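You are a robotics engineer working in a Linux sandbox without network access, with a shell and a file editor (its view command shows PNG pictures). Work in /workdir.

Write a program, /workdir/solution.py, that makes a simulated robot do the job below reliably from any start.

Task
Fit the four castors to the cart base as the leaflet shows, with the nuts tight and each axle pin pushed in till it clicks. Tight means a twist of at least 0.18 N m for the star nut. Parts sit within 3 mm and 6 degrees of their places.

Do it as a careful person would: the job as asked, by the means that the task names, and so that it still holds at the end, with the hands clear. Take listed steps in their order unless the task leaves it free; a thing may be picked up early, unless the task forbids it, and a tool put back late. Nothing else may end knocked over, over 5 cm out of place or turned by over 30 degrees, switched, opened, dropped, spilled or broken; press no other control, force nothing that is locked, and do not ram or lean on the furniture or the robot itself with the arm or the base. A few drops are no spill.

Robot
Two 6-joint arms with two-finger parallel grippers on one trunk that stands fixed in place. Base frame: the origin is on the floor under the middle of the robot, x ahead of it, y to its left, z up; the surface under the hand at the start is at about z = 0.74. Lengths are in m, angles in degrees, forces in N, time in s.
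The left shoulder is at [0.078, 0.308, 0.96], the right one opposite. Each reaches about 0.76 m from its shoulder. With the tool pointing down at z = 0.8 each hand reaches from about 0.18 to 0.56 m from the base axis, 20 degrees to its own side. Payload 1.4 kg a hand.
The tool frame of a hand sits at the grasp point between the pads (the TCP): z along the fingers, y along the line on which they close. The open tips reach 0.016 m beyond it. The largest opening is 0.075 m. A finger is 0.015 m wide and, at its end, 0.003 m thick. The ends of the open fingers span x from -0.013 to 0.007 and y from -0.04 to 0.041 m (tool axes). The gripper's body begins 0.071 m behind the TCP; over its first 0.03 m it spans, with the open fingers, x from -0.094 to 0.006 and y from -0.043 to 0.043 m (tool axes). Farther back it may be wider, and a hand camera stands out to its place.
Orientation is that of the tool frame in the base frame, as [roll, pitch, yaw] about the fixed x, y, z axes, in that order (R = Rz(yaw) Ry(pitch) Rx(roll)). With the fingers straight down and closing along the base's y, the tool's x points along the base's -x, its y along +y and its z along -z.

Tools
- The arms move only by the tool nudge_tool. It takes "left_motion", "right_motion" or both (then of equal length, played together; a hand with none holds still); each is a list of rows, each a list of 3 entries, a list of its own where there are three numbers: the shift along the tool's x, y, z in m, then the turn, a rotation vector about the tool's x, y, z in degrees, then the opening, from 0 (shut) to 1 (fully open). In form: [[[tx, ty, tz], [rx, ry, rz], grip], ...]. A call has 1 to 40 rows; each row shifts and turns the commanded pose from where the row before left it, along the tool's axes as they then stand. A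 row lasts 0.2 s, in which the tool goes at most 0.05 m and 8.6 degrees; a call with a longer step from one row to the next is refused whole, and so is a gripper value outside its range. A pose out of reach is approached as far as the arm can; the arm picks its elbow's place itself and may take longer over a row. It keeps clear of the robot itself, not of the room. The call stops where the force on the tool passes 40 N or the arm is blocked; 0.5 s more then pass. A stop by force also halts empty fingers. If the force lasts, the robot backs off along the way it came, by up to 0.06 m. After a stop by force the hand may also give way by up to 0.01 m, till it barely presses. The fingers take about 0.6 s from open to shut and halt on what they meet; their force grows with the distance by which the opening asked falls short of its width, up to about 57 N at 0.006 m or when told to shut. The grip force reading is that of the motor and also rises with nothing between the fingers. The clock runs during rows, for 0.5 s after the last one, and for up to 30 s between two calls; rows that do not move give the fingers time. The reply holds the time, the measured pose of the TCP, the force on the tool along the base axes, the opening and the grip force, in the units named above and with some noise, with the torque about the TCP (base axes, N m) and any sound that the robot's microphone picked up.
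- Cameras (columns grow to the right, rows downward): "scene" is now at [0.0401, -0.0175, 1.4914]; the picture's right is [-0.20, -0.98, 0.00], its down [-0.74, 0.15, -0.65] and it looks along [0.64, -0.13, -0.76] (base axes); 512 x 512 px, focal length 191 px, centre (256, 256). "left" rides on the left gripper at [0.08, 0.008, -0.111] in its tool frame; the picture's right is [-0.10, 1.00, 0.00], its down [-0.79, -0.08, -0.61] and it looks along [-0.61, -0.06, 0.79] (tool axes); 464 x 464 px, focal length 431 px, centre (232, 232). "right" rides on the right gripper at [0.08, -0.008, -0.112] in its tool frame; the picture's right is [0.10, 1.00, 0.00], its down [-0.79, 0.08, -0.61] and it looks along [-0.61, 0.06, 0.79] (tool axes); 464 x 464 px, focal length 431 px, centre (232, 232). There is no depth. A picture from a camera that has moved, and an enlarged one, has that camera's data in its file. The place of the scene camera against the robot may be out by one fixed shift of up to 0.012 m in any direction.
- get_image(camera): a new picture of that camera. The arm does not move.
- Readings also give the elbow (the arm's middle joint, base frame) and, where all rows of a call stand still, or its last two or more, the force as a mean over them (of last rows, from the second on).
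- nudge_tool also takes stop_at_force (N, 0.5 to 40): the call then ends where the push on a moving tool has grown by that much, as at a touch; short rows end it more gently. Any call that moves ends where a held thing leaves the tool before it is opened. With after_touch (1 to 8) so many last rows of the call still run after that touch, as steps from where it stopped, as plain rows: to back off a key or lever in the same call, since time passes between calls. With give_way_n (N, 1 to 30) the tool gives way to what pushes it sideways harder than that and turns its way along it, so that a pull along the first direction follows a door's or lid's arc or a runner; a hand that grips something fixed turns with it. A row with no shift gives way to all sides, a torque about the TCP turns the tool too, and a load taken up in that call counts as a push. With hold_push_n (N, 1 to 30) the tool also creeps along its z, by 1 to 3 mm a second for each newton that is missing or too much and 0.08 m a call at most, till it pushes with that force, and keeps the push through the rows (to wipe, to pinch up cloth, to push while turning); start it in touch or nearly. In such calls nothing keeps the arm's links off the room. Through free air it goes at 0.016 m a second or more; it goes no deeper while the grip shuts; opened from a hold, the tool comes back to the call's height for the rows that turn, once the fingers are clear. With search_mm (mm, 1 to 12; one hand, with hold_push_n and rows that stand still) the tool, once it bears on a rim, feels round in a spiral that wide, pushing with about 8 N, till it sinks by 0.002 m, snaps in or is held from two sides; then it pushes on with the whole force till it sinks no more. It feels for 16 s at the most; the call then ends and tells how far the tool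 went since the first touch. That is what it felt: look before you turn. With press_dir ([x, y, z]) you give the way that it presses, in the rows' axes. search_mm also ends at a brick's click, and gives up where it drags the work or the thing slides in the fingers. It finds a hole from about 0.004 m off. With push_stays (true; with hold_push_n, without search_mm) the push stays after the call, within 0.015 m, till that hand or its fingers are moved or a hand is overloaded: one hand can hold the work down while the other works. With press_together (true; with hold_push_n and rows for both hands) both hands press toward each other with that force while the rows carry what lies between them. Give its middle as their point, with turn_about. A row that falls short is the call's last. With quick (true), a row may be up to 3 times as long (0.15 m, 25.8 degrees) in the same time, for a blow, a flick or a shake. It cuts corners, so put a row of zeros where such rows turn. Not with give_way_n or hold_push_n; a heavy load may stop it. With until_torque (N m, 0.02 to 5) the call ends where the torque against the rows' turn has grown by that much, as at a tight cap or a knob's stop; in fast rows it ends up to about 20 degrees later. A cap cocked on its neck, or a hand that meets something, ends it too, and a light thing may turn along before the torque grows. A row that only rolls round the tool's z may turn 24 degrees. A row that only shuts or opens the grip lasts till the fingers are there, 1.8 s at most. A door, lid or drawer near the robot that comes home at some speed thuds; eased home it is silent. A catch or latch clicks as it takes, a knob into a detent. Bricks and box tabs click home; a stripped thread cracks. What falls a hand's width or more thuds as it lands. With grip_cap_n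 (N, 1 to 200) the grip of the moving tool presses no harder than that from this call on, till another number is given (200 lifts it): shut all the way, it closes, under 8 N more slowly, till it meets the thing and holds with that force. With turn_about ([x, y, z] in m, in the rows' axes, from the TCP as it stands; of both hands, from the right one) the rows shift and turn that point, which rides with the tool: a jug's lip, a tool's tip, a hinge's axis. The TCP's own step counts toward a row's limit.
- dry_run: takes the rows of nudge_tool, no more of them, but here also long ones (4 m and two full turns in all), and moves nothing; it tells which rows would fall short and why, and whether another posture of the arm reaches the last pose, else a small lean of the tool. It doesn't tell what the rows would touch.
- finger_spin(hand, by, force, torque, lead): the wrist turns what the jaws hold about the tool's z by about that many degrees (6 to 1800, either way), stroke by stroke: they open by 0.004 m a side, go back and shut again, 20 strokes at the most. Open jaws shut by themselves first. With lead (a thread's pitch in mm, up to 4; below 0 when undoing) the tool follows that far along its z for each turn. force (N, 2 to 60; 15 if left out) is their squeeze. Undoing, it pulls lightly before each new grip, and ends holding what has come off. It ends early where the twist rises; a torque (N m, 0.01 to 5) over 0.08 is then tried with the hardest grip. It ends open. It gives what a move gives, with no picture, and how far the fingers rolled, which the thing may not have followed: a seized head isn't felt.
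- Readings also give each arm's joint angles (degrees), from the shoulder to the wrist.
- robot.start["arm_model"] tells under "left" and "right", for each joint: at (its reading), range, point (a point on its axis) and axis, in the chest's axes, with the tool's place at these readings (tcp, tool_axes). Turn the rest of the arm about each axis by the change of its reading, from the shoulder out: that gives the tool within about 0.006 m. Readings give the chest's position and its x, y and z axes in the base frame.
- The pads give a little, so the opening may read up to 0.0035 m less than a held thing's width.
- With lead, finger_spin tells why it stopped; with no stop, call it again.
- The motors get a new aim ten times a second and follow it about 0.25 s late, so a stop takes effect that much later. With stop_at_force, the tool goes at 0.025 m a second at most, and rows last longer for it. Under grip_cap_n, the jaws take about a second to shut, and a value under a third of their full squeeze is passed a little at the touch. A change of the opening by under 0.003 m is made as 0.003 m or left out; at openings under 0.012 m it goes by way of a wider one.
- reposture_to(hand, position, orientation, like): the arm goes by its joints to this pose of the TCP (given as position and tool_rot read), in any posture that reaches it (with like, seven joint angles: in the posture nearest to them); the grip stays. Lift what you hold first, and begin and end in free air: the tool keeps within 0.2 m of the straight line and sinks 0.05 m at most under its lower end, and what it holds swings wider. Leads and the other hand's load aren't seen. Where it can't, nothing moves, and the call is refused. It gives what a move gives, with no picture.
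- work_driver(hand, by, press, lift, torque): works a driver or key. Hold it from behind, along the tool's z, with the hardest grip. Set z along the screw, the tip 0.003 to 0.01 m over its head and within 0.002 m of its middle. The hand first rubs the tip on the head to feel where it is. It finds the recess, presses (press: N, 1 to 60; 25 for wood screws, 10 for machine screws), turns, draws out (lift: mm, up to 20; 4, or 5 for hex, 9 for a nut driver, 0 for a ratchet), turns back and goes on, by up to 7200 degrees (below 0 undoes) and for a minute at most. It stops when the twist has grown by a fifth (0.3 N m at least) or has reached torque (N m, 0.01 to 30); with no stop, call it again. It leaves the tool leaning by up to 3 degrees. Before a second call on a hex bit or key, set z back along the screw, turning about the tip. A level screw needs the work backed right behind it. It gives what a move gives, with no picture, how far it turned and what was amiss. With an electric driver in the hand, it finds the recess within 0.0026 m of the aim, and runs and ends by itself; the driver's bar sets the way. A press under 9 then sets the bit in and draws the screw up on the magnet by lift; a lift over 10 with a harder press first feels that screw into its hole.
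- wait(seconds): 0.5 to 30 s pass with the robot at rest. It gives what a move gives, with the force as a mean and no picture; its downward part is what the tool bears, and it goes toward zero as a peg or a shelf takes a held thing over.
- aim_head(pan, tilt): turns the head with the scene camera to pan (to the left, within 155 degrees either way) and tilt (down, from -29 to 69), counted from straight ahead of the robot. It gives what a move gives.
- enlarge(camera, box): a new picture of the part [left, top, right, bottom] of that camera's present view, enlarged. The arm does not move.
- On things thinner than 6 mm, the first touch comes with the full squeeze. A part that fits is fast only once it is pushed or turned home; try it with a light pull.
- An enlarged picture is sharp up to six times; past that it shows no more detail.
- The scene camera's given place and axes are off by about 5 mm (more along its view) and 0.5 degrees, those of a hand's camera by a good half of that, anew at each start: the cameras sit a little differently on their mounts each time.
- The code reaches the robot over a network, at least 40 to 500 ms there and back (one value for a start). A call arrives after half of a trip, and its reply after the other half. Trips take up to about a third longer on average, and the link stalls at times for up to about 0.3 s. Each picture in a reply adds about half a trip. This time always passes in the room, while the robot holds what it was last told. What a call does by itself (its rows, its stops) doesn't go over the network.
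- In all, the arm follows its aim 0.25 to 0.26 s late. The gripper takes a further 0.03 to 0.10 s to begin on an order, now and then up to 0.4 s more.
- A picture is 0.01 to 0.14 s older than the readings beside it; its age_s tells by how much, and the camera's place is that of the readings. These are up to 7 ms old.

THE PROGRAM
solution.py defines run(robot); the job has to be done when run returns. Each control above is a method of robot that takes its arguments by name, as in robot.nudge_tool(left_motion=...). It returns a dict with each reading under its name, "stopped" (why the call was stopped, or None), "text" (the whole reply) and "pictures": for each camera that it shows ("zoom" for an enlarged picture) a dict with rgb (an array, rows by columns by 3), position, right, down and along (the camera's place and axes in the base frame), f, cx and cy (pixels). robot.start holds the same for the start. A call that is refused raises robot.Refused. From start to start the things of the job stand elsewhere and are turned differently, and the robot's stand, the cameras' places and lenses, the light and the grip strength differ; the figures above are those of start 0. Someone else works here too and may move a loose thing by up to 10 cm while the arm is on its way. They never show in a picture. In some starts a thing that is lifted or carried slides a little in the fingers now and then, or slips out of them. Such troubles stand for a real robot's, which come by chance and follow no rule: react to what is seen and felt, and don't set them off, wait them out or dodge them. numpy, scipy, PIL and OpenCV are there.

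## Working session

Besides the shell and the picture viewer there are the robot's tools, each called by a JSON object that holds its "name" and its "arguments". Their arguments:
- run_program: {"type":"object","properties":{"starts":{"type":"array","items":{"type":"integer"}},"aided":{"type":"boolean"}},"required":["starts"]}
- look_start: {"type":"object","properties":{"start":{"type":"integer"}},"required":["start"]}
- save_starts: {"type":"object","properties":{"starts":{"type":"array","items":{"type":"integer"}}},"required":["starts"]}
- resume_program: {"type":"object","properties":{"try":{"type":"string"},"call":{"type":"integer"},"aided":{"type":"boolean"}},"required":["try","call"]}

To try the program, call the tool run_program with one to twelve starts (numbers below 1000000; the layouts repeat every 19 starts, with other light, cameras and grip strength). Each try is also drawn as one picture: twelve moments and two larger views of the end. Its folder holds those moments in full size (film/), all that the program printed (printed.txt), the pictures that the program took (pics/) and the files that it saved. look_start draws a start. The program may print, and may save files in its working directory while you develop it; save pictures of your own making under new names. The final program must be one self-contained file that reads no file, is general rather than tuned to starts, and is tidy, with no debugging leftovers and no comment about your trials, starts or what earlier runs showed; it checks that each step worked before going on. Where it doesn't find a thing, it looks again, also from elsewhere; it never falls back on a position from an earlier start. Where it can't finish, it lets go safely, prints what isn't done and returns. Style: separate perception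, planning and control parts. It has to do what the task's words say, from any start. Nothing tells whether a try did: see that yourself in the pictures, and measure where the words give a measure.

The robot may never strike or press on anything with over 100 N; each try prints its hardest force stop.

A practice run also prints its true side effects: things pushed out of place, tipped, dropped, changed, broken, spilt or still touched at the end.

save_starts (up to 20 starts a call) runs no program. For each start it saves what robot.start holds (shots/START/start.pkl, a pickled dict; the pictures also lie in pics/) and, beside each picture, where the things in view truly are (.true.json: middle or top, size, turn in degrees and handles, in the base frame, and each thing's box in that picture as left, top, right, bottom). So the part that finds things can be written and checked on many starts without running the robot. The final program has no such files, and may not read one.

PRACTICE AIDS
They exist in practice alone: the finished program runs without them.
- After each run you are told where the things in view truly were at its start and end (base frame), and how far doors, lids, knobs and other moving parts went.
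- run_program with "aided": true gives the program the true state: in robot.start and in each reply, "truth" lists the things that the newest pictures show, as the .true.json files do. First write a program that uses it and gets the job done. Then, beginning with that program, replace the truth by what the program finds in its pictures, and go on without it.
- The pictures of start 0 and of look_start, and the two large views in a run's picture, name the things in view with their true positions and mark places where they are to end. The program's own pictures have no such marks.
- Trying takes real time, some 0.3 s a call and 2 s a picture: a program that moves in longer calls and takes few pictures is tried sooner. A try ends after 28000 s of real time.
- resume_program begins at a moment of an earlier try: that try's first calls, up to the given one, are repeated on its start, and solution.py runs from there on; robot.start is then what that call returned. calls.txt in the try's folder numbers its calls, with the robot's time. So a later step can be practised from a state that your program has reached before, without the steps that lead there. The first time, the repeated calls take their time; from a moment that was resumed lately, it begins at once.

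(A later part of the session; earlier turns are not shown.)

```bash
cd /workdir && wc -l src/*.py dev/*.py && cat src/p1_geom.py src/p2_shapes.py
```

```text
   142 src/p1_geom.py
   246 src/p2_shapes.py
   327 src/p3_vision.py
   362 src/p4_world.py
   341 src/p5_plan.py
   141 src/p6_arm.py
   431 src/p7_job.py
    39 dev/arm0.py
    20 dev/dbg.py
    47 dev/dimf.py
    90 dev/dims.py
    39 dev/errmodel.py
    24 dev/exp1.py
    24 dev/exp2.py
    22 dev/exp3.py
    40 dev/exp4.py
    48 dev/exp5.py
    25 dev/exp6.py
    10 dev/exp7.py
     8 dev/expc.py
    32 dev/fit3.py
    51 dev/fitgeo.py
    55 dev/kin.py
    54 dev/main.py
    63 dev/off.py
    23 dev/plantest.py
    20 dev/rec.py
    40 dev/tools.py
   146 dev/vis0.py
  2910 total
"""Fits four castors to a cart base: pads, forks, star nuts, wheels and axle pins."""
from copy import copy
from itertools import combinations, product

import cv2
import numpy as np
from scipy.spatial import ConvexHull
from scipy.spatial.transform import Rotation

MM = 1e-3
DEG = np.pi / 180
HANDS = ("left", "right")


# ---------------------------------------------------------------- geometry

def turn(axis, angle):
    """Rotation matrix about a coordinate axis; the angle may be an array."""
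    c, s = np.cos(angle), np.sin(angle)
    i = "xyz".index(axis)
    j, k = (i + 1) % 3, (i + 2) % 3
    R = np.zeros(np.shape(angle) + (3, 3))
    R[..., i, i] = 1
    R[..., j, j] = R[..., k, k] = c
    R[..., k, j], R[..., j, k] = s, -s
    return R


def pose(R=np.eye(3), p=(0, 0, 0)):
    T = np.zeros(np.broadcast_shapes(np.shape(R)[:-2], np.shape(p)[:-1]) + (4, 4))
    T[..., :3, :3], T[..., :3, 3], T[..., 3, 3] = R, p, 1
    return T


def shift(x=0., y=0., z=0.):
    return pose(p=(x, y, z))


def inv(T):
    R = np.swapaxes(T[..., :3, :3], -1, -2)
    return pose(R, -(R @ T[..., :3, 3:])[..., 0])


def apply(T, P):
    return np.asarray(P) @ np.swapaxes(T[..., :3, :3], -1, -2) + T[..., None, :3, 3] \
        if np.ndim(P) > 1 else T[..., :3, :3] @ np.asarray(P) + T[..., :3, 3]


def exp_rot(v):
    return Rotation.from_rotvec(v).as_matrix()


def log_rot(R):
    return Rotation.from_matrix(R).as_rotvec()


def moved(T, d):
    """T shifted by d[:3] and turned about its own origin by d[3:], both in the outer axes."""
    return pose(exp_rot(d[3:]) @ T[:3, :3], T[:3, 3] + d[:3])


def difference(A, B):
    """The d for which moved(B, d) is A."""
    return np.r_[A[:3, 3] - B[:3, 3], log_rot(A[:3, :3] @ B[:3, :3].T)]


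def line(start, end):
    """Eight even steps from one pose to another."""
    return np.array([moved(start, s * difference(end, start)) for s in np.linspace(.125, 1, 8)])


def wrap(angle, period=2 * np.pi):
    return (angle + period / 2) % period - period / 2


def heading(v):
    return np.arctan2(v[..., 1], v[..., 0])


def hanging(yaw=0., tilt=0., lean=0.):
    """Tool axes with the fingers down, tilted away from the camera's side and leant sideways."""
    return turn("z", yaw) @ turn("y", np.pi - tilt) @ turn("x", lean)


# ---------------------------------------------------------------- kinematics

class Chain:
    """One arm. Joints: azimuth, shoulder, elbow (0 is straight), wrist pitch, lean and roll."""
    HUB, UPPER, FORE, WRIST = .02, .264, .25225, .074
    TCP = np.array([.044, 0, .1663])
    LOW = np.array([-100, -80, 0, -74.2, -88, -118]) * DEG
    HIGH = np.array([100, 110, 161, 101.8, 88, 118]) * DEG

    def __init__(self, start, hand):
        points = np.array(start["arm_model"][hand]["point"]) + np.round(start["chest position"], 3)
        self.root = np.array([points[0, 0], points[0, 1], points[1, 2]])

    def forward(self, q):
        q = np.moveaxis(q, -1, 0)
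        a = np.cumsum(q[1:4], 0)
        links = np.array([self.UPPER, self.FORE, self.WRIST])
        r, z = self.HUB + np.tensordot(links, np.sin(a), 1), np.tensordot(links, np.cos(a), 1)
        R = turn("z", q[0]) @ turn("y", a[2]) @ turn("x", q[4]) @ turn("z", q[5])
        return pose(R, self.root + np.stack([r * np.cos(q[0]), r * np.sin(q[0]), z], -1) + R @ self.TCP)

    def inverse(self, T):
        """Joint angles for a pose; the elbow is negative by the amount that the arm falls short."""
        R = T[..., :3, :3]
        W = T[..., :3, 3] - R @ self.TCP - self.root
        azimuth = heading(W)
        M = turn("z", -azimuth) @ R
        pitch = np.arctan2(M[..., 0, 2], M[..., 2, 2]) % (2 * np.pi)
        r = np.hypot(W[..., 0], W[..., 1]) - self.HUB - self.WRIST * np.sin(pitch)
        z = W[..., 2] - self.WRIST * np.cos(pitch)
        c = (r * r + z * z - self.UPPER ** 2 - self.FORE ** 2) / (2 * self.UPPER * self.FORE)
        elbow = np.arccos(np.clip(c, -1, 1))
        shoulder = np.arctan2(r, z) - np.arctan2(self.FORE * np.sin(elbow), self.UPPER + self.FORE * np.cos(elbow))
        return np.stack([azimuth, shoulder, elbow - np.maximum(c - 1, 0), pitch - shoulder - elbow,
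                         np.arcsin(np.clip(-M[..., 1, 2], -1, 1)), np.arctan2(M[..., 1, 0], M[..., 1, 1])], -1)

    def jacobian(self, q):
        T = self.forward(np.r_[q[None], q + 1e-6 * np.eye(6)])
        return np.array([difference(t, T[0]) for t in T[1:]]).T / 1e-6

    def slack(self, q):
        """Distance to the nearest joint limit; the elbow counts as straight well before it is."""
        room = np.minimum(q - self.LOW, self.HIGH - q)
        room[..., 2] -= 14 * DEG
        return room.min(-1)

    def between(self, A, B, s):
        """Poses on the way from A to B: the wrist swings round the root, the height changes evenly."""
        ends = []
        for T in (A, B):
            q = self.inverse(T)
            W = T[:3, 3] - T[:3, :3] @ self.TCP - self.root
            ends.append([q[0], q[1:4].sum(), q[4], q[5], np.hypot(*W[:2]), T[2, 3]])
        azimuth, pitch, lean, roll, r, z = (np.outer(1 - s, ends[0]) + np.outer(s, ends[1])).T
        R = turn("z", azimuth) @ turn("y", pitch) @ turn("x", lean) @ turn("z", roll)
        p = self.root + np.stack([r * np.cos(azimuth), r * np.sin(azimuth), z], -1) + R @ self.TCP
        p[:, 2] = z
        return pose(R, p)


# ---------------------------------------------------------------- models of the kit (drawn in mm)

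ANY, DARK, RED, BLUE = range(4)   # how a surface stands out from what lies behind it


def block(xs, ys, zs):
    return np.array([(x, y, z) for x in xs for y in ys for z in zs], float)


def lathe(profile, axis=2, centre=(0, 0, 0), sides=24):
    """Corners of a turned body; the profile lists (radius, place along the axis)."""
    a = np.arange(sides) * 2 * np.pi / sides
    rings = [np.c_[r * np.cos(a), r * np.sin(a), np.full(sides, h)] for r, h in profile]
    return np.roll(np.concatenate(rings), axis + 1, 1) + centre


class Solid:
    def __init__(self, corners):
        self.hull = ConvexHull(np.asarray(corners, float) * MM)
        self.corners = self.hull.points[self.hull.vertices]
        self.planes = np.unique(self.hull.equations.round(7), axis=0)
        self.centre = (self.corners.min(0) + self.corners.max(0)) / 2
        self.radius = np.linalg.norm(self.corners - self.centre, axis=1).max()

    def depth(self, P):
        return -(P @ self.planes[:, :3].T + self.planes[:, 3]).max(1)

    def hides(self, eye, P, margin):
        """Which sight lines from the eye to the points P pass through the solid, grown by the margin."""
        a = self.planes[:, :3] @ eye + self.planes[:, 3] - margin
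        b = P @ self.planes[:, :3].T + self.planes[:, 3] - margin
        t = a / np.where(a == b, 1e-12, a - b)
        enter = np.where(a > 0, np.where(b >= 0, 2, t), 0).max(1)
        return enter < np.where((a <= 0) & (b > 0), t, 1).min(1)


class Shape:
    """Convex solids, with points on their edges: place, direction, both face normals, tone, crease weight."""

    def __init__(self):
        self.solids, self.rows, self.owner = [], [], []

    def solid(self, corners, tone=ANY, step=2.5, crease=.5):
        solid = Solid(corners)
        hull, due = solid.hull, .5
        for i, face in enumerate(hull.simplices if tone is not None else []):
            for k, j in enumerate(hull.neighbors[i]):
                n, m = hull.equations[i, :3], hull.equations[j, :3]
                if j < i or n @ m > .99999:
                    continue
                a, b = hull.points[np.delete(face, k)]
                length = np.linalg.norm(b - a)
                count, due = divmod(due + length / (step * MM), 1)
                for s in (np.arange(count) + .5) / max(count, 1):
                    self.rows.append(np.r_[a + s * (b - a), (b - a) / length, n, m, tone, crease * (n @ m < .8)])
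                    self.owner.append(len(self.solids))
        self.solids.append(solid)
        return self

    def ring(self, centre, radius, axis, facing=1, count=12, weight=1.):
        """The rim of a hole or of a patch of colour on a flat face."""
        normal = np.eye(3)[axis] * facing
        for spoke in lathe([(1, 0)], axis, sides=count):
            self.rows.append(np.r_[(centre + radius * spoke) * MM, np.cross(normal, spoke), normal, normal, ANY, weight])
            self.owner.append(-1)
        return self

    def done(self, keep=None):
        rows, owner = np.reshape(self.rows, (-1, 14)), np.array(self.owner)
        for i, solid in enumerate(self.solids):
            free = (owner == i) | (owner < 0) | (solid.depth(rows[:, :3]) < -.05 * MM)
            rows, owner = rows[free], owner[free]
        self.rows = rows[keep(rows[:, :3] / MM)] if keep else rows
        corners = np.concatenate([s.corners for s in self.solids])
        self.corners = corners[ConvexHull(corners).vertices]
        self.centre = (corners.min(0) + corners.max(0)) / 2
        self.radius = np.linalg.norm(corners - self.centre, axis=1).max()
        return self

    def outline(self, eye):
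        """Edge points that face the eye: place, direction, inward direction, tone and weight."""
        P, D, n, m = self.rows[:, :12].reshape(-1, 4, 3).transpose(1, 0, 2)
        front, other = ((eye - P) * n).sum(1) > 0, ((eye - P) * m).sum(1) > 0
        rim = front != other
        weight = np.where(rim, 1, front * self.rows[:, 13])
        rows = np.c_[P, D, -n - m, self.rows[:, 12] * rim, weight][weight > 0]
        for solid in self.solids:
            rows = rows[~solid.hides(eye, rows[:, :3], -.15 * MM)]
        return rows


BOARD_HALF, BOARD_THICK = np.array([.1764, .4415]), .009
BASE_HALF, BASE_TOP = np.array([.102, .152]), .0255
STUD, PEG = np.array([78, 67]), np.array([78, 127])
STUD_TOP, PEG_TOP = 49, 37
PAD_THICK, PLATE_THICK = 8, 3.8
FORK_HOLES, AXLE = (-35, 25), np.array([25, 0, 35])
CHEEK, CATCH = 14.1, 17.3
PIN_HEAD, PIN_SHAFT = 13.4, 27.4
STEPS = ("pad", "fork", "nut", "wheel", "pin")


def bevelled(x, y, bottom, top, bevel):
    return np.r_[block((-x, x), (-y, y), (bottom + bevel, top - bevel)),
                 block((bevel - x, x - bevel), (bevel - y, y - bevel), (bottom, top))]


def board_shape():
    x, y = BOARD_HALF / MM
    return (Shape().solid(block((-x, x), (-y, y), (-9, -4)), step=10, crease=0)
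            .solid(block((5.5 - x, x - 5.5), (5.5 - y, y - 5.5), (-.5, 0)), step=10, crease=1)
            .done(lambda P: np.abs(P[:, 2] + .3) > .25))


def base_shape():
    top = BASE_TOP / MM
    shape = Shape().solid(bevelled(*BASE_HALF / MM, 0, top, 1), step=6, crease=0)
    for corner in block((1, -1), (1, -1), (0,)):
        for place, height, tip in ((STUD, STUD_TOP, 1.75), (PEG, PEG_TOP, 2.25)):
            shape.solid(lathe([(2.9, top), (2.9, height - 2), (tip, height)], 2, np.r_[place, 0] * corner, 16), step=2, crease=0)
    return shape.done()


def pad_shape():
    shape = Shape().solid(bevelled(52, 25, 0, PAD_THICK, .75), DARK, 3, 0)
    for x in (-30, 30):
        shape.ring((x, 0, PAD_THICK), 3.75, 2)
    return shape.done()


def fork_shape():
    shape = Shape().solid(block((-52, 52), (-18, 18), (0, PLATE_THICK)))
    cheek = [(25 + side * half, z) for side in (1, -1) for half, z in ((22.5, PLATE_THICK), (22.5, 5.5), (9.6, 43.9))]
    for side in (1, -1):
        shape.solid([(x, side * y, z) for x, z in cheek for y in (10.9, CHEEK)], step=3)
    shape.ring(AXLE + (0, CHEEK, 0), 3.1, 1, 1, 8).ring(AXLE + (0, -10.9, 0), 3.1, 1, 1, 8).ring(AXLE + (0, 10.9, 0), 3.1, 1, -1, 8)
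    shape.solid(lathe([(6.8, -CHEEK), (6.8, -CATCH)], 1, AXLE, 16), DARK, crease=0)
    for x in (10.3, 39.6):
        shape.solid(block((x - 1.5, x + 1.5), (-11, 11), (PLATE_THICK, 10.3)), None)
    for x in FORK_HOLES:
        shape.ring((x, 0, PLATE_THICK), 3.3, 2)
    return shape.done()


def nut_shape():
    shape = Shape().solid(lathe([(11.9, 6), (11.9, 16)]), DARK, 1.5, .3).solid(lathe([(8, 0), (8, 6)]), DARK, 2, 0)
    for lobe in lathe([(9.5, 0)], sides=6):
        shape.solid(lathe([(4.5, 6), (4.5, 16)], 2, lobe, 12), DARK, 1.5, .3)
    return shape.ring((0, 0, 16), 3.2, 2, 1, 10).ring((0, 0, 0), 3.2, 2, -1, 10).done()


def wheel_shape():
    shape = Shape().solid(lathe([(24.9, -10), (26.9, -6.9), (26.9, 6.9), (24.9, 10)], 1, sides=40), BLUE, 3, 0)
    for side in (1, -1):
        shape.ring((0, 10 * side, 0), 19, 1, side, 36).ring((0, 10 * side, 0), 3.8, 1, side, 10)
    return shape.done()


def pin_shape():
    return (Shape().solid(lathe([(7.05, -PIN_HEAD), (7.05, 0)], 0), RED, 1.5, 0)
            .solid(lathe([(2.95, 0), (2.95, 23.5), (1.5, PIN_SHAFT)], 0, sides=16), step=2, crease=0).done())


def cradle_shape():
    return Shape().solid(block((-22, 22), (-14, 14), (0, 8)), None).done()


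def rest_shape():
    return (Shape().solid(block((-14, -8), (-9, 9), (0, 7)), None)
            .solid(block((11, 23), (-7, 7), (0, 11)), None)
            .solid(block((11, 23), (4, 7), (11, 15)), None).solid(block((11, 23), (-7, -4), (11, 15)), None).done())


FINGER = np.array([   # z, x of the straight edge, x of the flared edge, inner face, outer face
    (16, 6.7, -3.85, 0, 2.7), (14, 6.6, -5.7, .2, 2.9), (6, 6.6, -14.9, .1, 4.7), (-7, 6, -26.3, .8, 7.3),
    (-24, 6.9, -41, 1.8, 12.8), (-38, 6.6, -60, 2, 21), (-48, 6.6, -96, 3, 28), (-71, 6.6, -98, 3, 28)])


def finger_shape(side):
    shape = Shape()
    for rows in (FINGER[:4], FINGER[3:6], FINGER[5:]):
        corners = [(x, side * y, z) for z, front, back, inner, outer in rows
                   for x, y in ((front, inner), (front, outer), (back, inner), (back, inner + 2))]
        shape.solid(corners, DARK, 1.5, 0)
    return shape.done(lambda P: P[:, 2] > -23)


SHAPES = dict(board=board_shape(), base=base_shape(), pad=pad_shape(), fork=fork_shape(), nut=nut_shape(),
              wheel=wheel_shape(), pin=pin_shape(), cradle=cradle_shape(), rest=rest_shape())

HALF_TURNS = {axis: pose(turn(axis, np.pi)) for axis in "xyz"}
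SYMMETRY = dict(   # the half turns that leave a thing as it is, and the axis about which any turn serves as well
    board=("z", None), base=("z", None), pad=("z", None), fork=("", None), nut=("", "z"), wheel=("z", "y"), pin=("", "x"))


def likenesses(kind, steps=24):
    flips, axis = SYMMETRY[kind]
    spins = pose(turn(axis, np.arange(steps) * 2 * np.pi / steps)) if axis else np.eye(4)[None]
    return np.concatenate([spins] + [HALF_TURNS[flip] @ spins for flip in flips])


def nearest_like(kind, goal, T):
    """Of the poses that serve as well as the goal, the one that is turned least from T."""
    flips, axis = SYMMETRY[kind]
    options = [goal] + [goal @ HALF_TURNS[flip] for flip in flips]
    if axis:
        j, k = ("xyz".index(axis) + np.array([1, 2])) % 3
        offsets = [inv(G) @ T for G in options]
        options = [G @ pose(turn(axis, np.arctan2(D[k, j] - D[j, k], D[j, j] + D[k, k]))) for G, D in zip(options, offsets)]
    return max(options, key=lambda G: np.trace(G[:3, :3].T @ T[:3, :3]))


class Site:
    """The place of one part on the base, or on the fork that has been fitted there."""

    def __init__(self, kind, corner, carrier, mm, yaw=0.):
        self.kind, self.corner, self.carrier = kind, corner, carrier
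        self.part, self.done = None, False
        self.local = pose(turn("z", yaw * DEG), np.array(mm) * MM)

    @property
    def parent(self):
        return self.carrier.part if isinstance(self.carrier, Site) else self.carrier

    @property
    def T(self):
        return (self.parent or self.carrier).T @ self.local

    def misfit(self, T):
        """Shift in the site's axes, and turn, by which a part at T is out of place."""
        D = inv(nearest_like(self.kind, self.T, T)) @ T
        return apply(inv(self.T), T[:3, 3]), np.linalg.norm(log_rot(D[:3, :3]))


def leaflet_sites(base):
    """All sites in the leaflet's order of steps. Cheeks face outward; a pin goes in opposite the catch."""
    sites, top = [], BASE_TOP / MM
    for corner in ((1, 1), (1, -1), (-1, 1), (-1, -1)):
        (x, y), side = STUD * corner, corner[1]
        fork = Site("fork", corner, base, (x, y - side * FORK_HOLES[0], top + PAD_THICK), 90 * side)
        sites += [Site("pad", corner, base, (x, side * (STUD[1] + PEG[1]) / 2, top), 90), fork,
                  Site("nut", corner, base, (x, y, top + PAD_THICK + PLATE_THICK)),
                  Site("wheel", corner, fork, AXLE), Site("pin", corner, fork, AXLE + (0, CHEEK, 0), -90)]
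    return sorted(sites, key=lambda site: STEPS.index(site.kind))
```

```bash
cd /workdir && cat src/p3_vision.py
```

```text
# ---------------------------------------------------------------- perception: what is believed

class Belief:
    """One Gaussian over the small corrections of every frame and joint."""

    def __init__(self):
        self.x, self.P = np.zeros(0), np.zeros((0, 0))

    def claim(self, count):
        self.x, self.P = np.pad(self.x, (0, count)), np.pad(self.P, (0, count))
        return np.arange(len(self.x) - count, len(self.x))

    def reset(self, index, sigma):
        self.x[index] = self.P[index] = self.P[:, index] = 0
        self.loosen(index, sigma)

    def loosen(self, index, sigma):
        self.P[index, index] += np.square(sigma)


def spread(shift_mm, turn_deg):
    return np.r_[np.ones(3) * shift_mm * MM, np.ones(3) * turn_deg * DEG]


class Frame:
    """A pose that rides on a parent, known up to a correction in the belief; with a shape, a thing."""

    def __init__(self, belief, kind=None, shape=None):
        self.belief, self.index = belief, belief.claim(6)
        self.kind, self.shape = kind, shape or SHAPES.get(kind)
        self.parent, self.anchor = None, np.eye(4)
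        self.lost, self.score = True, 0.

    def put(self, T, parent, sigma):
        self.parent, self.anchor, self.lost = parent, inv(parent.T) @ T if parent else T, False
        self.belief.reset(self.index, sigma)
        return self

    def loosen(self, sigma):
        self.belief.loosen(self.index, sigma)

    @property
    def local(self):
        return moved(self.anchor, self.belief.x[self.index])

    @property
    def T(self):
        return self.parent.T @ self.local if self.parent else self.local

    @property
    def middle(self):
        return apply(self.T, self.shape.centre)

    def twists(self):
        """How the frame moves, as speed at the origin and spin, with each number of the belief."""
        S = self.parent.twists() if self.parent else np.zeros((6, len(self.belief.x)))
        R = self.parent.T[:3, :3] if self.parent else np.eye(3)
        S[:, self.index] = np.block([[R, np.cross(self.T[:3, 3], R.T).T], [0 * R, R]])
        return S


class Tool:
    """Where a gripper truly is: the read joint angles plus fixed offsets and a part that wanders with posture."""
    OFFSET = np.array([1.5, 2, 2, 3, 3, 3]) * DEG
    WANDER = np.array([.2, .3, .3, .5, .4, .4]) * DEG

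    def __init__(self, belief, chain, T):
        self.belief, self.chain, self.q = belief, chain, chain.inverse(T)
        self.fixed, self.wandering = belief.claim(6), belief.claim(6)
        belief.reset(self.fixed, self.OFFSET)
        belief.reset(self.wandering, self.WANDER)
        self.seen_at, self.cache = self.q, (None, None)

    @property
    def offset(self):
        return self.belief.x[self.fixed] + self.belief.x[self.wandering]

    @property
    def T(self):
        q = self.q + self.offset
        if self.cache[0] != q.tobytes():
            self.cache = q.tobytes(), self.chain.forward(q)
        return self.cache[1]

    def twists(self):
        J = self.chain.jacobian(self.q + self.offset)
        J[:3] += np.cross(self.T[:3, 3], J[3:].T).T
        S = np.zeros((6, len(self.belief.x)))
        S[:, self.fixed] = S[:, self.wandering] = J
        return S

    def drift(self):
        """Forgets the wandering part by as much as the posture has changed since the last picture."""
        kept = np.exp(-np.linalg.norm(self.q - self.seen_at) / 1.5 - .02)
        self.belief.x[self.wandering] *= kept
        self.belief.P[self.wandering] *= kept
        self.belief.P[:, self.wandering] *= kept
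        self.belief.loosen(self.wandering, self.WANDER * np.sqrt(1 - kept ** 2))
        self.seen_at = self.q


# ---------------------------------------------------------------- perception: pictures

def camera_pose(picture):
    axes = np.array([picture["right"], picture["down"], picture["along"]]).T
    return pose(Rotation.from_matrix(axes).as_matrix(), picture["position"])


class View:
    """A picture with its camera: projects edges and finds them again in the pixels."""
    OPPONENT = np.array([[1 / 3, 1 / 3, 1 / 3], [2.5, -2.5, 0], [-.75, -.75, 1.5]], np.float32).T
    TONES = np.array([[0, 0, 0], [-1, .6, .67], [0, .5, 0], [0, -.4, 1.3]], np.float32)
    BORDER = 96

    def __init__(self, picture, camera, last_row=None):
        self.camera, self.f = camera, picture["f"]
        self.centre = np.array([picture["cx"], picture["cy"]])
        self.rgb = cv2.GaussianBlur(picture["rgb"].astype(np.float32), (0, 0), .7)
        self.limit = np.array([self.rgb.shape[1], last_row or self.rgb.shape[0]])
        self.slopes, self.maps = None, {}

    def pixels(self, P, T=None):
        Y = apply(inv(self.camera.T if T is None else T), P)
        return self.f * Y[..., :2] / np.maximum(Y[..., 2:], .01) + self.centre

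    def inside(self, uv, margin=3):
        return ((uv > margin) & (uv < self.limit - margin)).all(-1)

    def on_plane(self, uv, z):
        T = self.camera.T
        ray = T[:3, :3] @ np.r_[(uv - self.centre) / self.f, 1]
        return T[:3, 3] + ray * (z - T[2, 3]) / ray[2]

    def edges(self, shape, T, blockers=(), clip=True):
        """Visible edge points of a shape: place, pixel, inward normal in the picture, tone, weight."""
        C = self.camera.T
        rows = shape.outline(apply(inv(T), C[:3, 3]))
        P = apply(T, rows[:, :3])
        uv = self.pixels(P, C)
        seen = self.inside(uv) if clip else np.ones(len(P), bool)
        for other, into, margin in blockers:
            eye, Q = apply(into, C[:3, 3]), apply(into, P)
            rays = (Q - eye) / np.linalg.norm(Q - eye, axis=1)[:, None]
            for solid in other.solids:
                near = seen & (np.linalg.norm(np.cross(rays, solid.centre - eye), axis=1) < solid.radius + margin)
                if near.any():
                    seen[near] = ~solid.hides(eye, Q[near], margin)
        rows, P, uv = rows[seen], P[seen], uv[seen]
        along, inward = (self.pixels(P + 1e-4 * rows[:, k:k + 3] @ T[:3, :3].T, C) - uv for k in (3, 6))
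        normal = along[:, ::-1] * (-1, 1) / (np.linalg.norm(along, axis=1)[:, None] + 1e-12)
        normal *= np.where((normal * inward).sum(1) < 0, -1, 1)[:, None]
        return np.c_[P, uv, normal, rows[:, 9:]]

    def contrast(self, step, tone):
        """Strength of a step in log colour, for the tone that is expected on its inner side."""
        step = step @ self.OPPONENT
        return np.where(tone == ANY, np.linalg.norm(step, axis=-1), (step * self.TONES[tone]).sum(-1))

    def match(self, edges, reach):
        """For each edge point, the distance along its normal to the likeliest edge, and how clear that is."""
        uv, normal = edges[:, None, 3:5], edges[:, None, 5:7]
        s = np.arange(-reach - 1, reach + 1.1, .5)
        profile = 0
        for aside in (-1.5, 0, 1.5):
            at = (uv + s[:, None] * normal + aside * normal[..., ::-1] * (1, -1) - .5).astype(np.float32)
            profile = profile + cv2.remap(self.rgb, at[..., 0], at[..., 1], cv2.INTER_LINEAR,
                                          borderMode=cv2.BORDER_REPLICATE) / 3
        step = profile[:, 2:] - profile[:, :-2]
        slope = np.linalg.norm(step, axis=2)
        strength = self.contrast(step / (profile[:, 1:-1] + 12), edges[:, 7:8].astype(int))[:, 1:-1].clip(0)
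        peak = (slope[:, 1:-1] >= slope[:, :-2]) & (slope[:, 1:-1] > slope[:, 2:])
        merit = peak * strength / (strength + .06) * np.exp(-.5 * (s[2:-2] / reach) ** 2)
        i, k = np.arange(len(edges)), merit.argmax(1)
        a, b, c = slope[i, k], slope[i, k + 1], slope[i, k + 2]
        found = merit[i, k] > 0
        clear = ((strength[i, k] - .012) / (strength[i, k] + .04)).clip(0)
        return found * (s[k + 2] + .25 * (a - c) / np.minimum(a - 2 * b + c, -1e-9)), found * clear

    def darkness(self, solid, T, others):
        """The share of a solid's outline that is filled with black which none of the other things accounts for."""
        uv = self.pixels(apply(T, solid.corners))
        rings = [uv.mean(0) + s * (uv - uv.mean(0)) for s in (.3, .55, .8, 1.6, 2, 2.4)]
        inner, outer = (np.clip(np.concatenate(r), 0, self.limit - 1).astype(int) for r in (rings[:3], rings[3:]))
        black, around = (self.contrast(np.log(self.rgb[at[:, 1], at[:, 0]] + 12), DARK) for at in (inner, outer))
        taken = np.zeros(self.rgb.shape[:2], np.uint8)
        for other in others:
            for piece in other.shape.solids:
                cv2.fillConvexPoly(taken, cv2.convexHull(self.pixels(apply(other.T, piece.corners)).astype(np.int32)), 1)
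        return np.mean((black > np.percentile(around, 55) + .12) & (taken[inner[:, 1], inner[:, 0]] == 0))

    def response(self, tone, sector):
        """Half-size map of how well an edge of this tone and direction fits at each pixel."""
        key = tone, sector % (8 if tone == ANY else 16)
        if key not in self.maps:
            if self.slopes is None:
                half = np.log(cv2.resize(self.rgb, None, fx=.5, fy=.5, interpolation=cv2.INTER_AREA) + 12)
                self.slopes = cv2.Sobel(half, -1, 1, 0) / 8, cv2.Sobel(half, -1, 0, 1) / 8
            (dx, dy), c, s = self.slopes, np.float32(np.cos(sector * np.pi / 8)), np.float32(np.sin(sector * np.pi / 8))
            fit = (self.contrast(dx * c + dy * s, tone) - np.abs(self.contrast(dy * c - dx * s, tone))).clip(0)
            fit = cv2.GaussianBlur(cv2.dilate(fit / (fit + .05), np.ones((3, 3))), (0, 0), 1)
            fit[self.limit[1] // 2:] = .25
            self.maps[key] = np.pad(fit, self.BORDER, constant_values=.25)
        return self.maps[key]

    def slide(self, edges, span, count=80, peaks=1):
        """The best shifts in pixels, within the span, of a set of edge points, each with its score."""
        span = min(int(span / 2) + 1, self.BORDER * 2 // 3)
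        cells = (edges[:, 3:5] / 2).astype(int) + self.BORDER - span
        usable = ((cells >= 0) & (cells < self.limit // 2 + 2 * (self.BORDER - span))).all(1)
        if usable.sum() < max(8, len(edges) / 2):
            return [(0., np.zeros(2))]
        weight = np.cumsum(edges[:, 8] * usable)
        picked = np.searchsorted(weight, (np.arange(count) + .5) / count * weight[-1])
        sectors = np.round(heading(edges[picked, 5:7]) * 8 / np.pi)
        total = np.zeros((2 * span + 1, 2 * span + 1), np.float32)
        for u, v, tone, sector in np.c_[cells[picked], edges[picked, 7], sectors].astype(int).tolist():
            total += self.response(tone, sector)[v:v + 2 * span + 1, u:u + 2 * span + 1]
        best = []
        for _ in range(peaks):
            _, top, _, at = cv2.minMaxLoc(total)
            best.append((top / count, 2. * (np.array(at) - span)))
            cv2.circle(total, at, 12, 0, -1)
        return best


class Fit:
    """Corrects the belief until the edges of the given things lie on those of one picture."""
    NOISE = 1.2

    def __init__(self, view, things, blockers):
        self.view, self.things, self.blockers = view, things, blockers
        self.belief = view.camera.belief
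        self.prior = self.belief.x.copy()
        self.scores, self.counts, self.information = {}, {}, None

    def edges(self, things=None):
        """The visible edge points of each thing."""
        view, eye = self.view, self.view.camera.T[:3, 3]
        poses = {b: b.T for b in self.blockers + self.things}
        rays = {b: apply(T, b.shape.centre) - eye for b, T in poses.items()}
        cones = {b: (r / np.linalg.norm(r), np.arcsin(min(1, b.shape.radius / np.linalg.norm(r)))) for b, r in rays.items()}

        def overlap(a, b):
            return np.arccos(np.clip(a[0] @ b[0], -1, 1)) < a[1] + b[1]

        field = view.camera.T[:3, :3] @ np.r_[(view.limit / 2 - view.centre) / view.f, 1]
        field = field / np.linalg.norm(field), np.arctan(np.linalg.norm(view.limit) / 2 / view.f)
        found = {}
        for thing in things or self.things:
            if overlap(cones[thing], field):
                others = [(b.shape, inv(poses[b]), (.8 if b.kind == "finger" else -.3) * MM) for b in self.blockers
                          if b is not thing and overlap(cones[b], cones[thing])]
                edges = view.edges(thing.shape, poses[thing], others)
                if len(edges) > 3:
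                    found[thing] = edges
        return found

    def jacobian(self, found):
        """Change of each edge point's pixel along its normal with each number of the belief."""
        C, camera = self.view.camera.T, self.view.camera.twists()
        blocks = []
        for thing, edges in found.items():
            Y, n = apply(inv(C), edges[:, :3]), edges[:, 5:7]
            g = (self.view.f / Y[:, 2:] * np.c_[n, -(n * Y[:, :2]).sum(1) / Y[:, 2]]) @ C[:3, :3].T
            blocks.append(np.c_[g, np.cross(edges[:, :3], g)] @ (thing.twists() - camera))
        return np.concatenate(blocks)

    def solve(self, J, distance, weight, scale):
        used = np.flatnonzero(np.abs(J).max(0) > 1e-6)
        J, P = J[:, used], self.belief.P
        target = distance + J @ (self.belief.x - self.prior)[used]
        error = distance
        for _ in range(3):
            w = weight / (1 + (error / scale) ** 2) ** 2 / self.NOISE ** 2
            H = J.T @ (J * w[:, None])
            A = np.eye(len(used)) + H @ P[np.ix_(used, used)]
            change = P[:, used] @ np.linalg.solve(A, J.T @ (w * target))
            error = target - J @ change[used]
        self.belief.x[:] = self.prior + change
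        self.information = used, A, H
        return error

    def doubt(self, found):
        """Typical uncertainty, in pixels, of where these edges lie."""
        J = self.jacobian(found)
        return np.sqrt(((J @ self.belief.P) * J).sum(1).mean())

    def jump(self, found, span):
        """Slides and rolls the given edges over the picture as one, and starts from where they fit best."""
        edges = np.concatenate(list(found.values()))
        offset = edges[:, 3:5] - edges[:, 3:5].mean(0)
        grid = np.arange(-2, 3) if span > 24 else np.arange(-1, 2)
        trials = []
        for roll in grid * 1.5 * DEG:
            for zoom in grid * .02:
                move = zoom * offset + roll * offset[:, ::-1] * (-1, 1)
                trial = edges.copy()
                trial[:, 3:5] += move
                score, slid = self.view.slide(trial, span, 150)[0]
                trials.append((score, move + slid))
        move = max(trials, key=lambda t: t[0])[1]
        self.solve(self.jacobian(found), (move * edges[:, 5:7]).sum(1), edges[:, 8], 1e3)

    def refine(self, reaches=(7, 5, 4, 3, 2, 2)):
        for reach in reaches:
            found = self.edges()
            if not found:
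                return
            edges = np.concatenate(list(found.values()))
            distance, clear = self.view.match(edges, reach)
            error = self.solve(self.jacobian(found), distance, clear * edges[:, 8], .35 * reach + .2)
        hits = clear * np.exp(-.5 * (error / .8) ** 2)
        ends = np.cumsum([len(e) for e in found.values()])[:-1]
        self.counts = {t: e[:, 8].sum() for t, e in found.items()}
        self.scores = {t: np.average(h, weights=found[t][:, 8]) for t, h in zip(found, np.split(hits, ends))}

    def keep(self):
        if self.information:
            (used, A, H), P = self.information, self.belief.P
            P -= P[:, used] @ np.linalg.solve(A, H) @ P[used]
            P[:] = (P + P.T) / 2

    def undo(self):
        self.belief.x[:] = self.prior
        self.information = None
```

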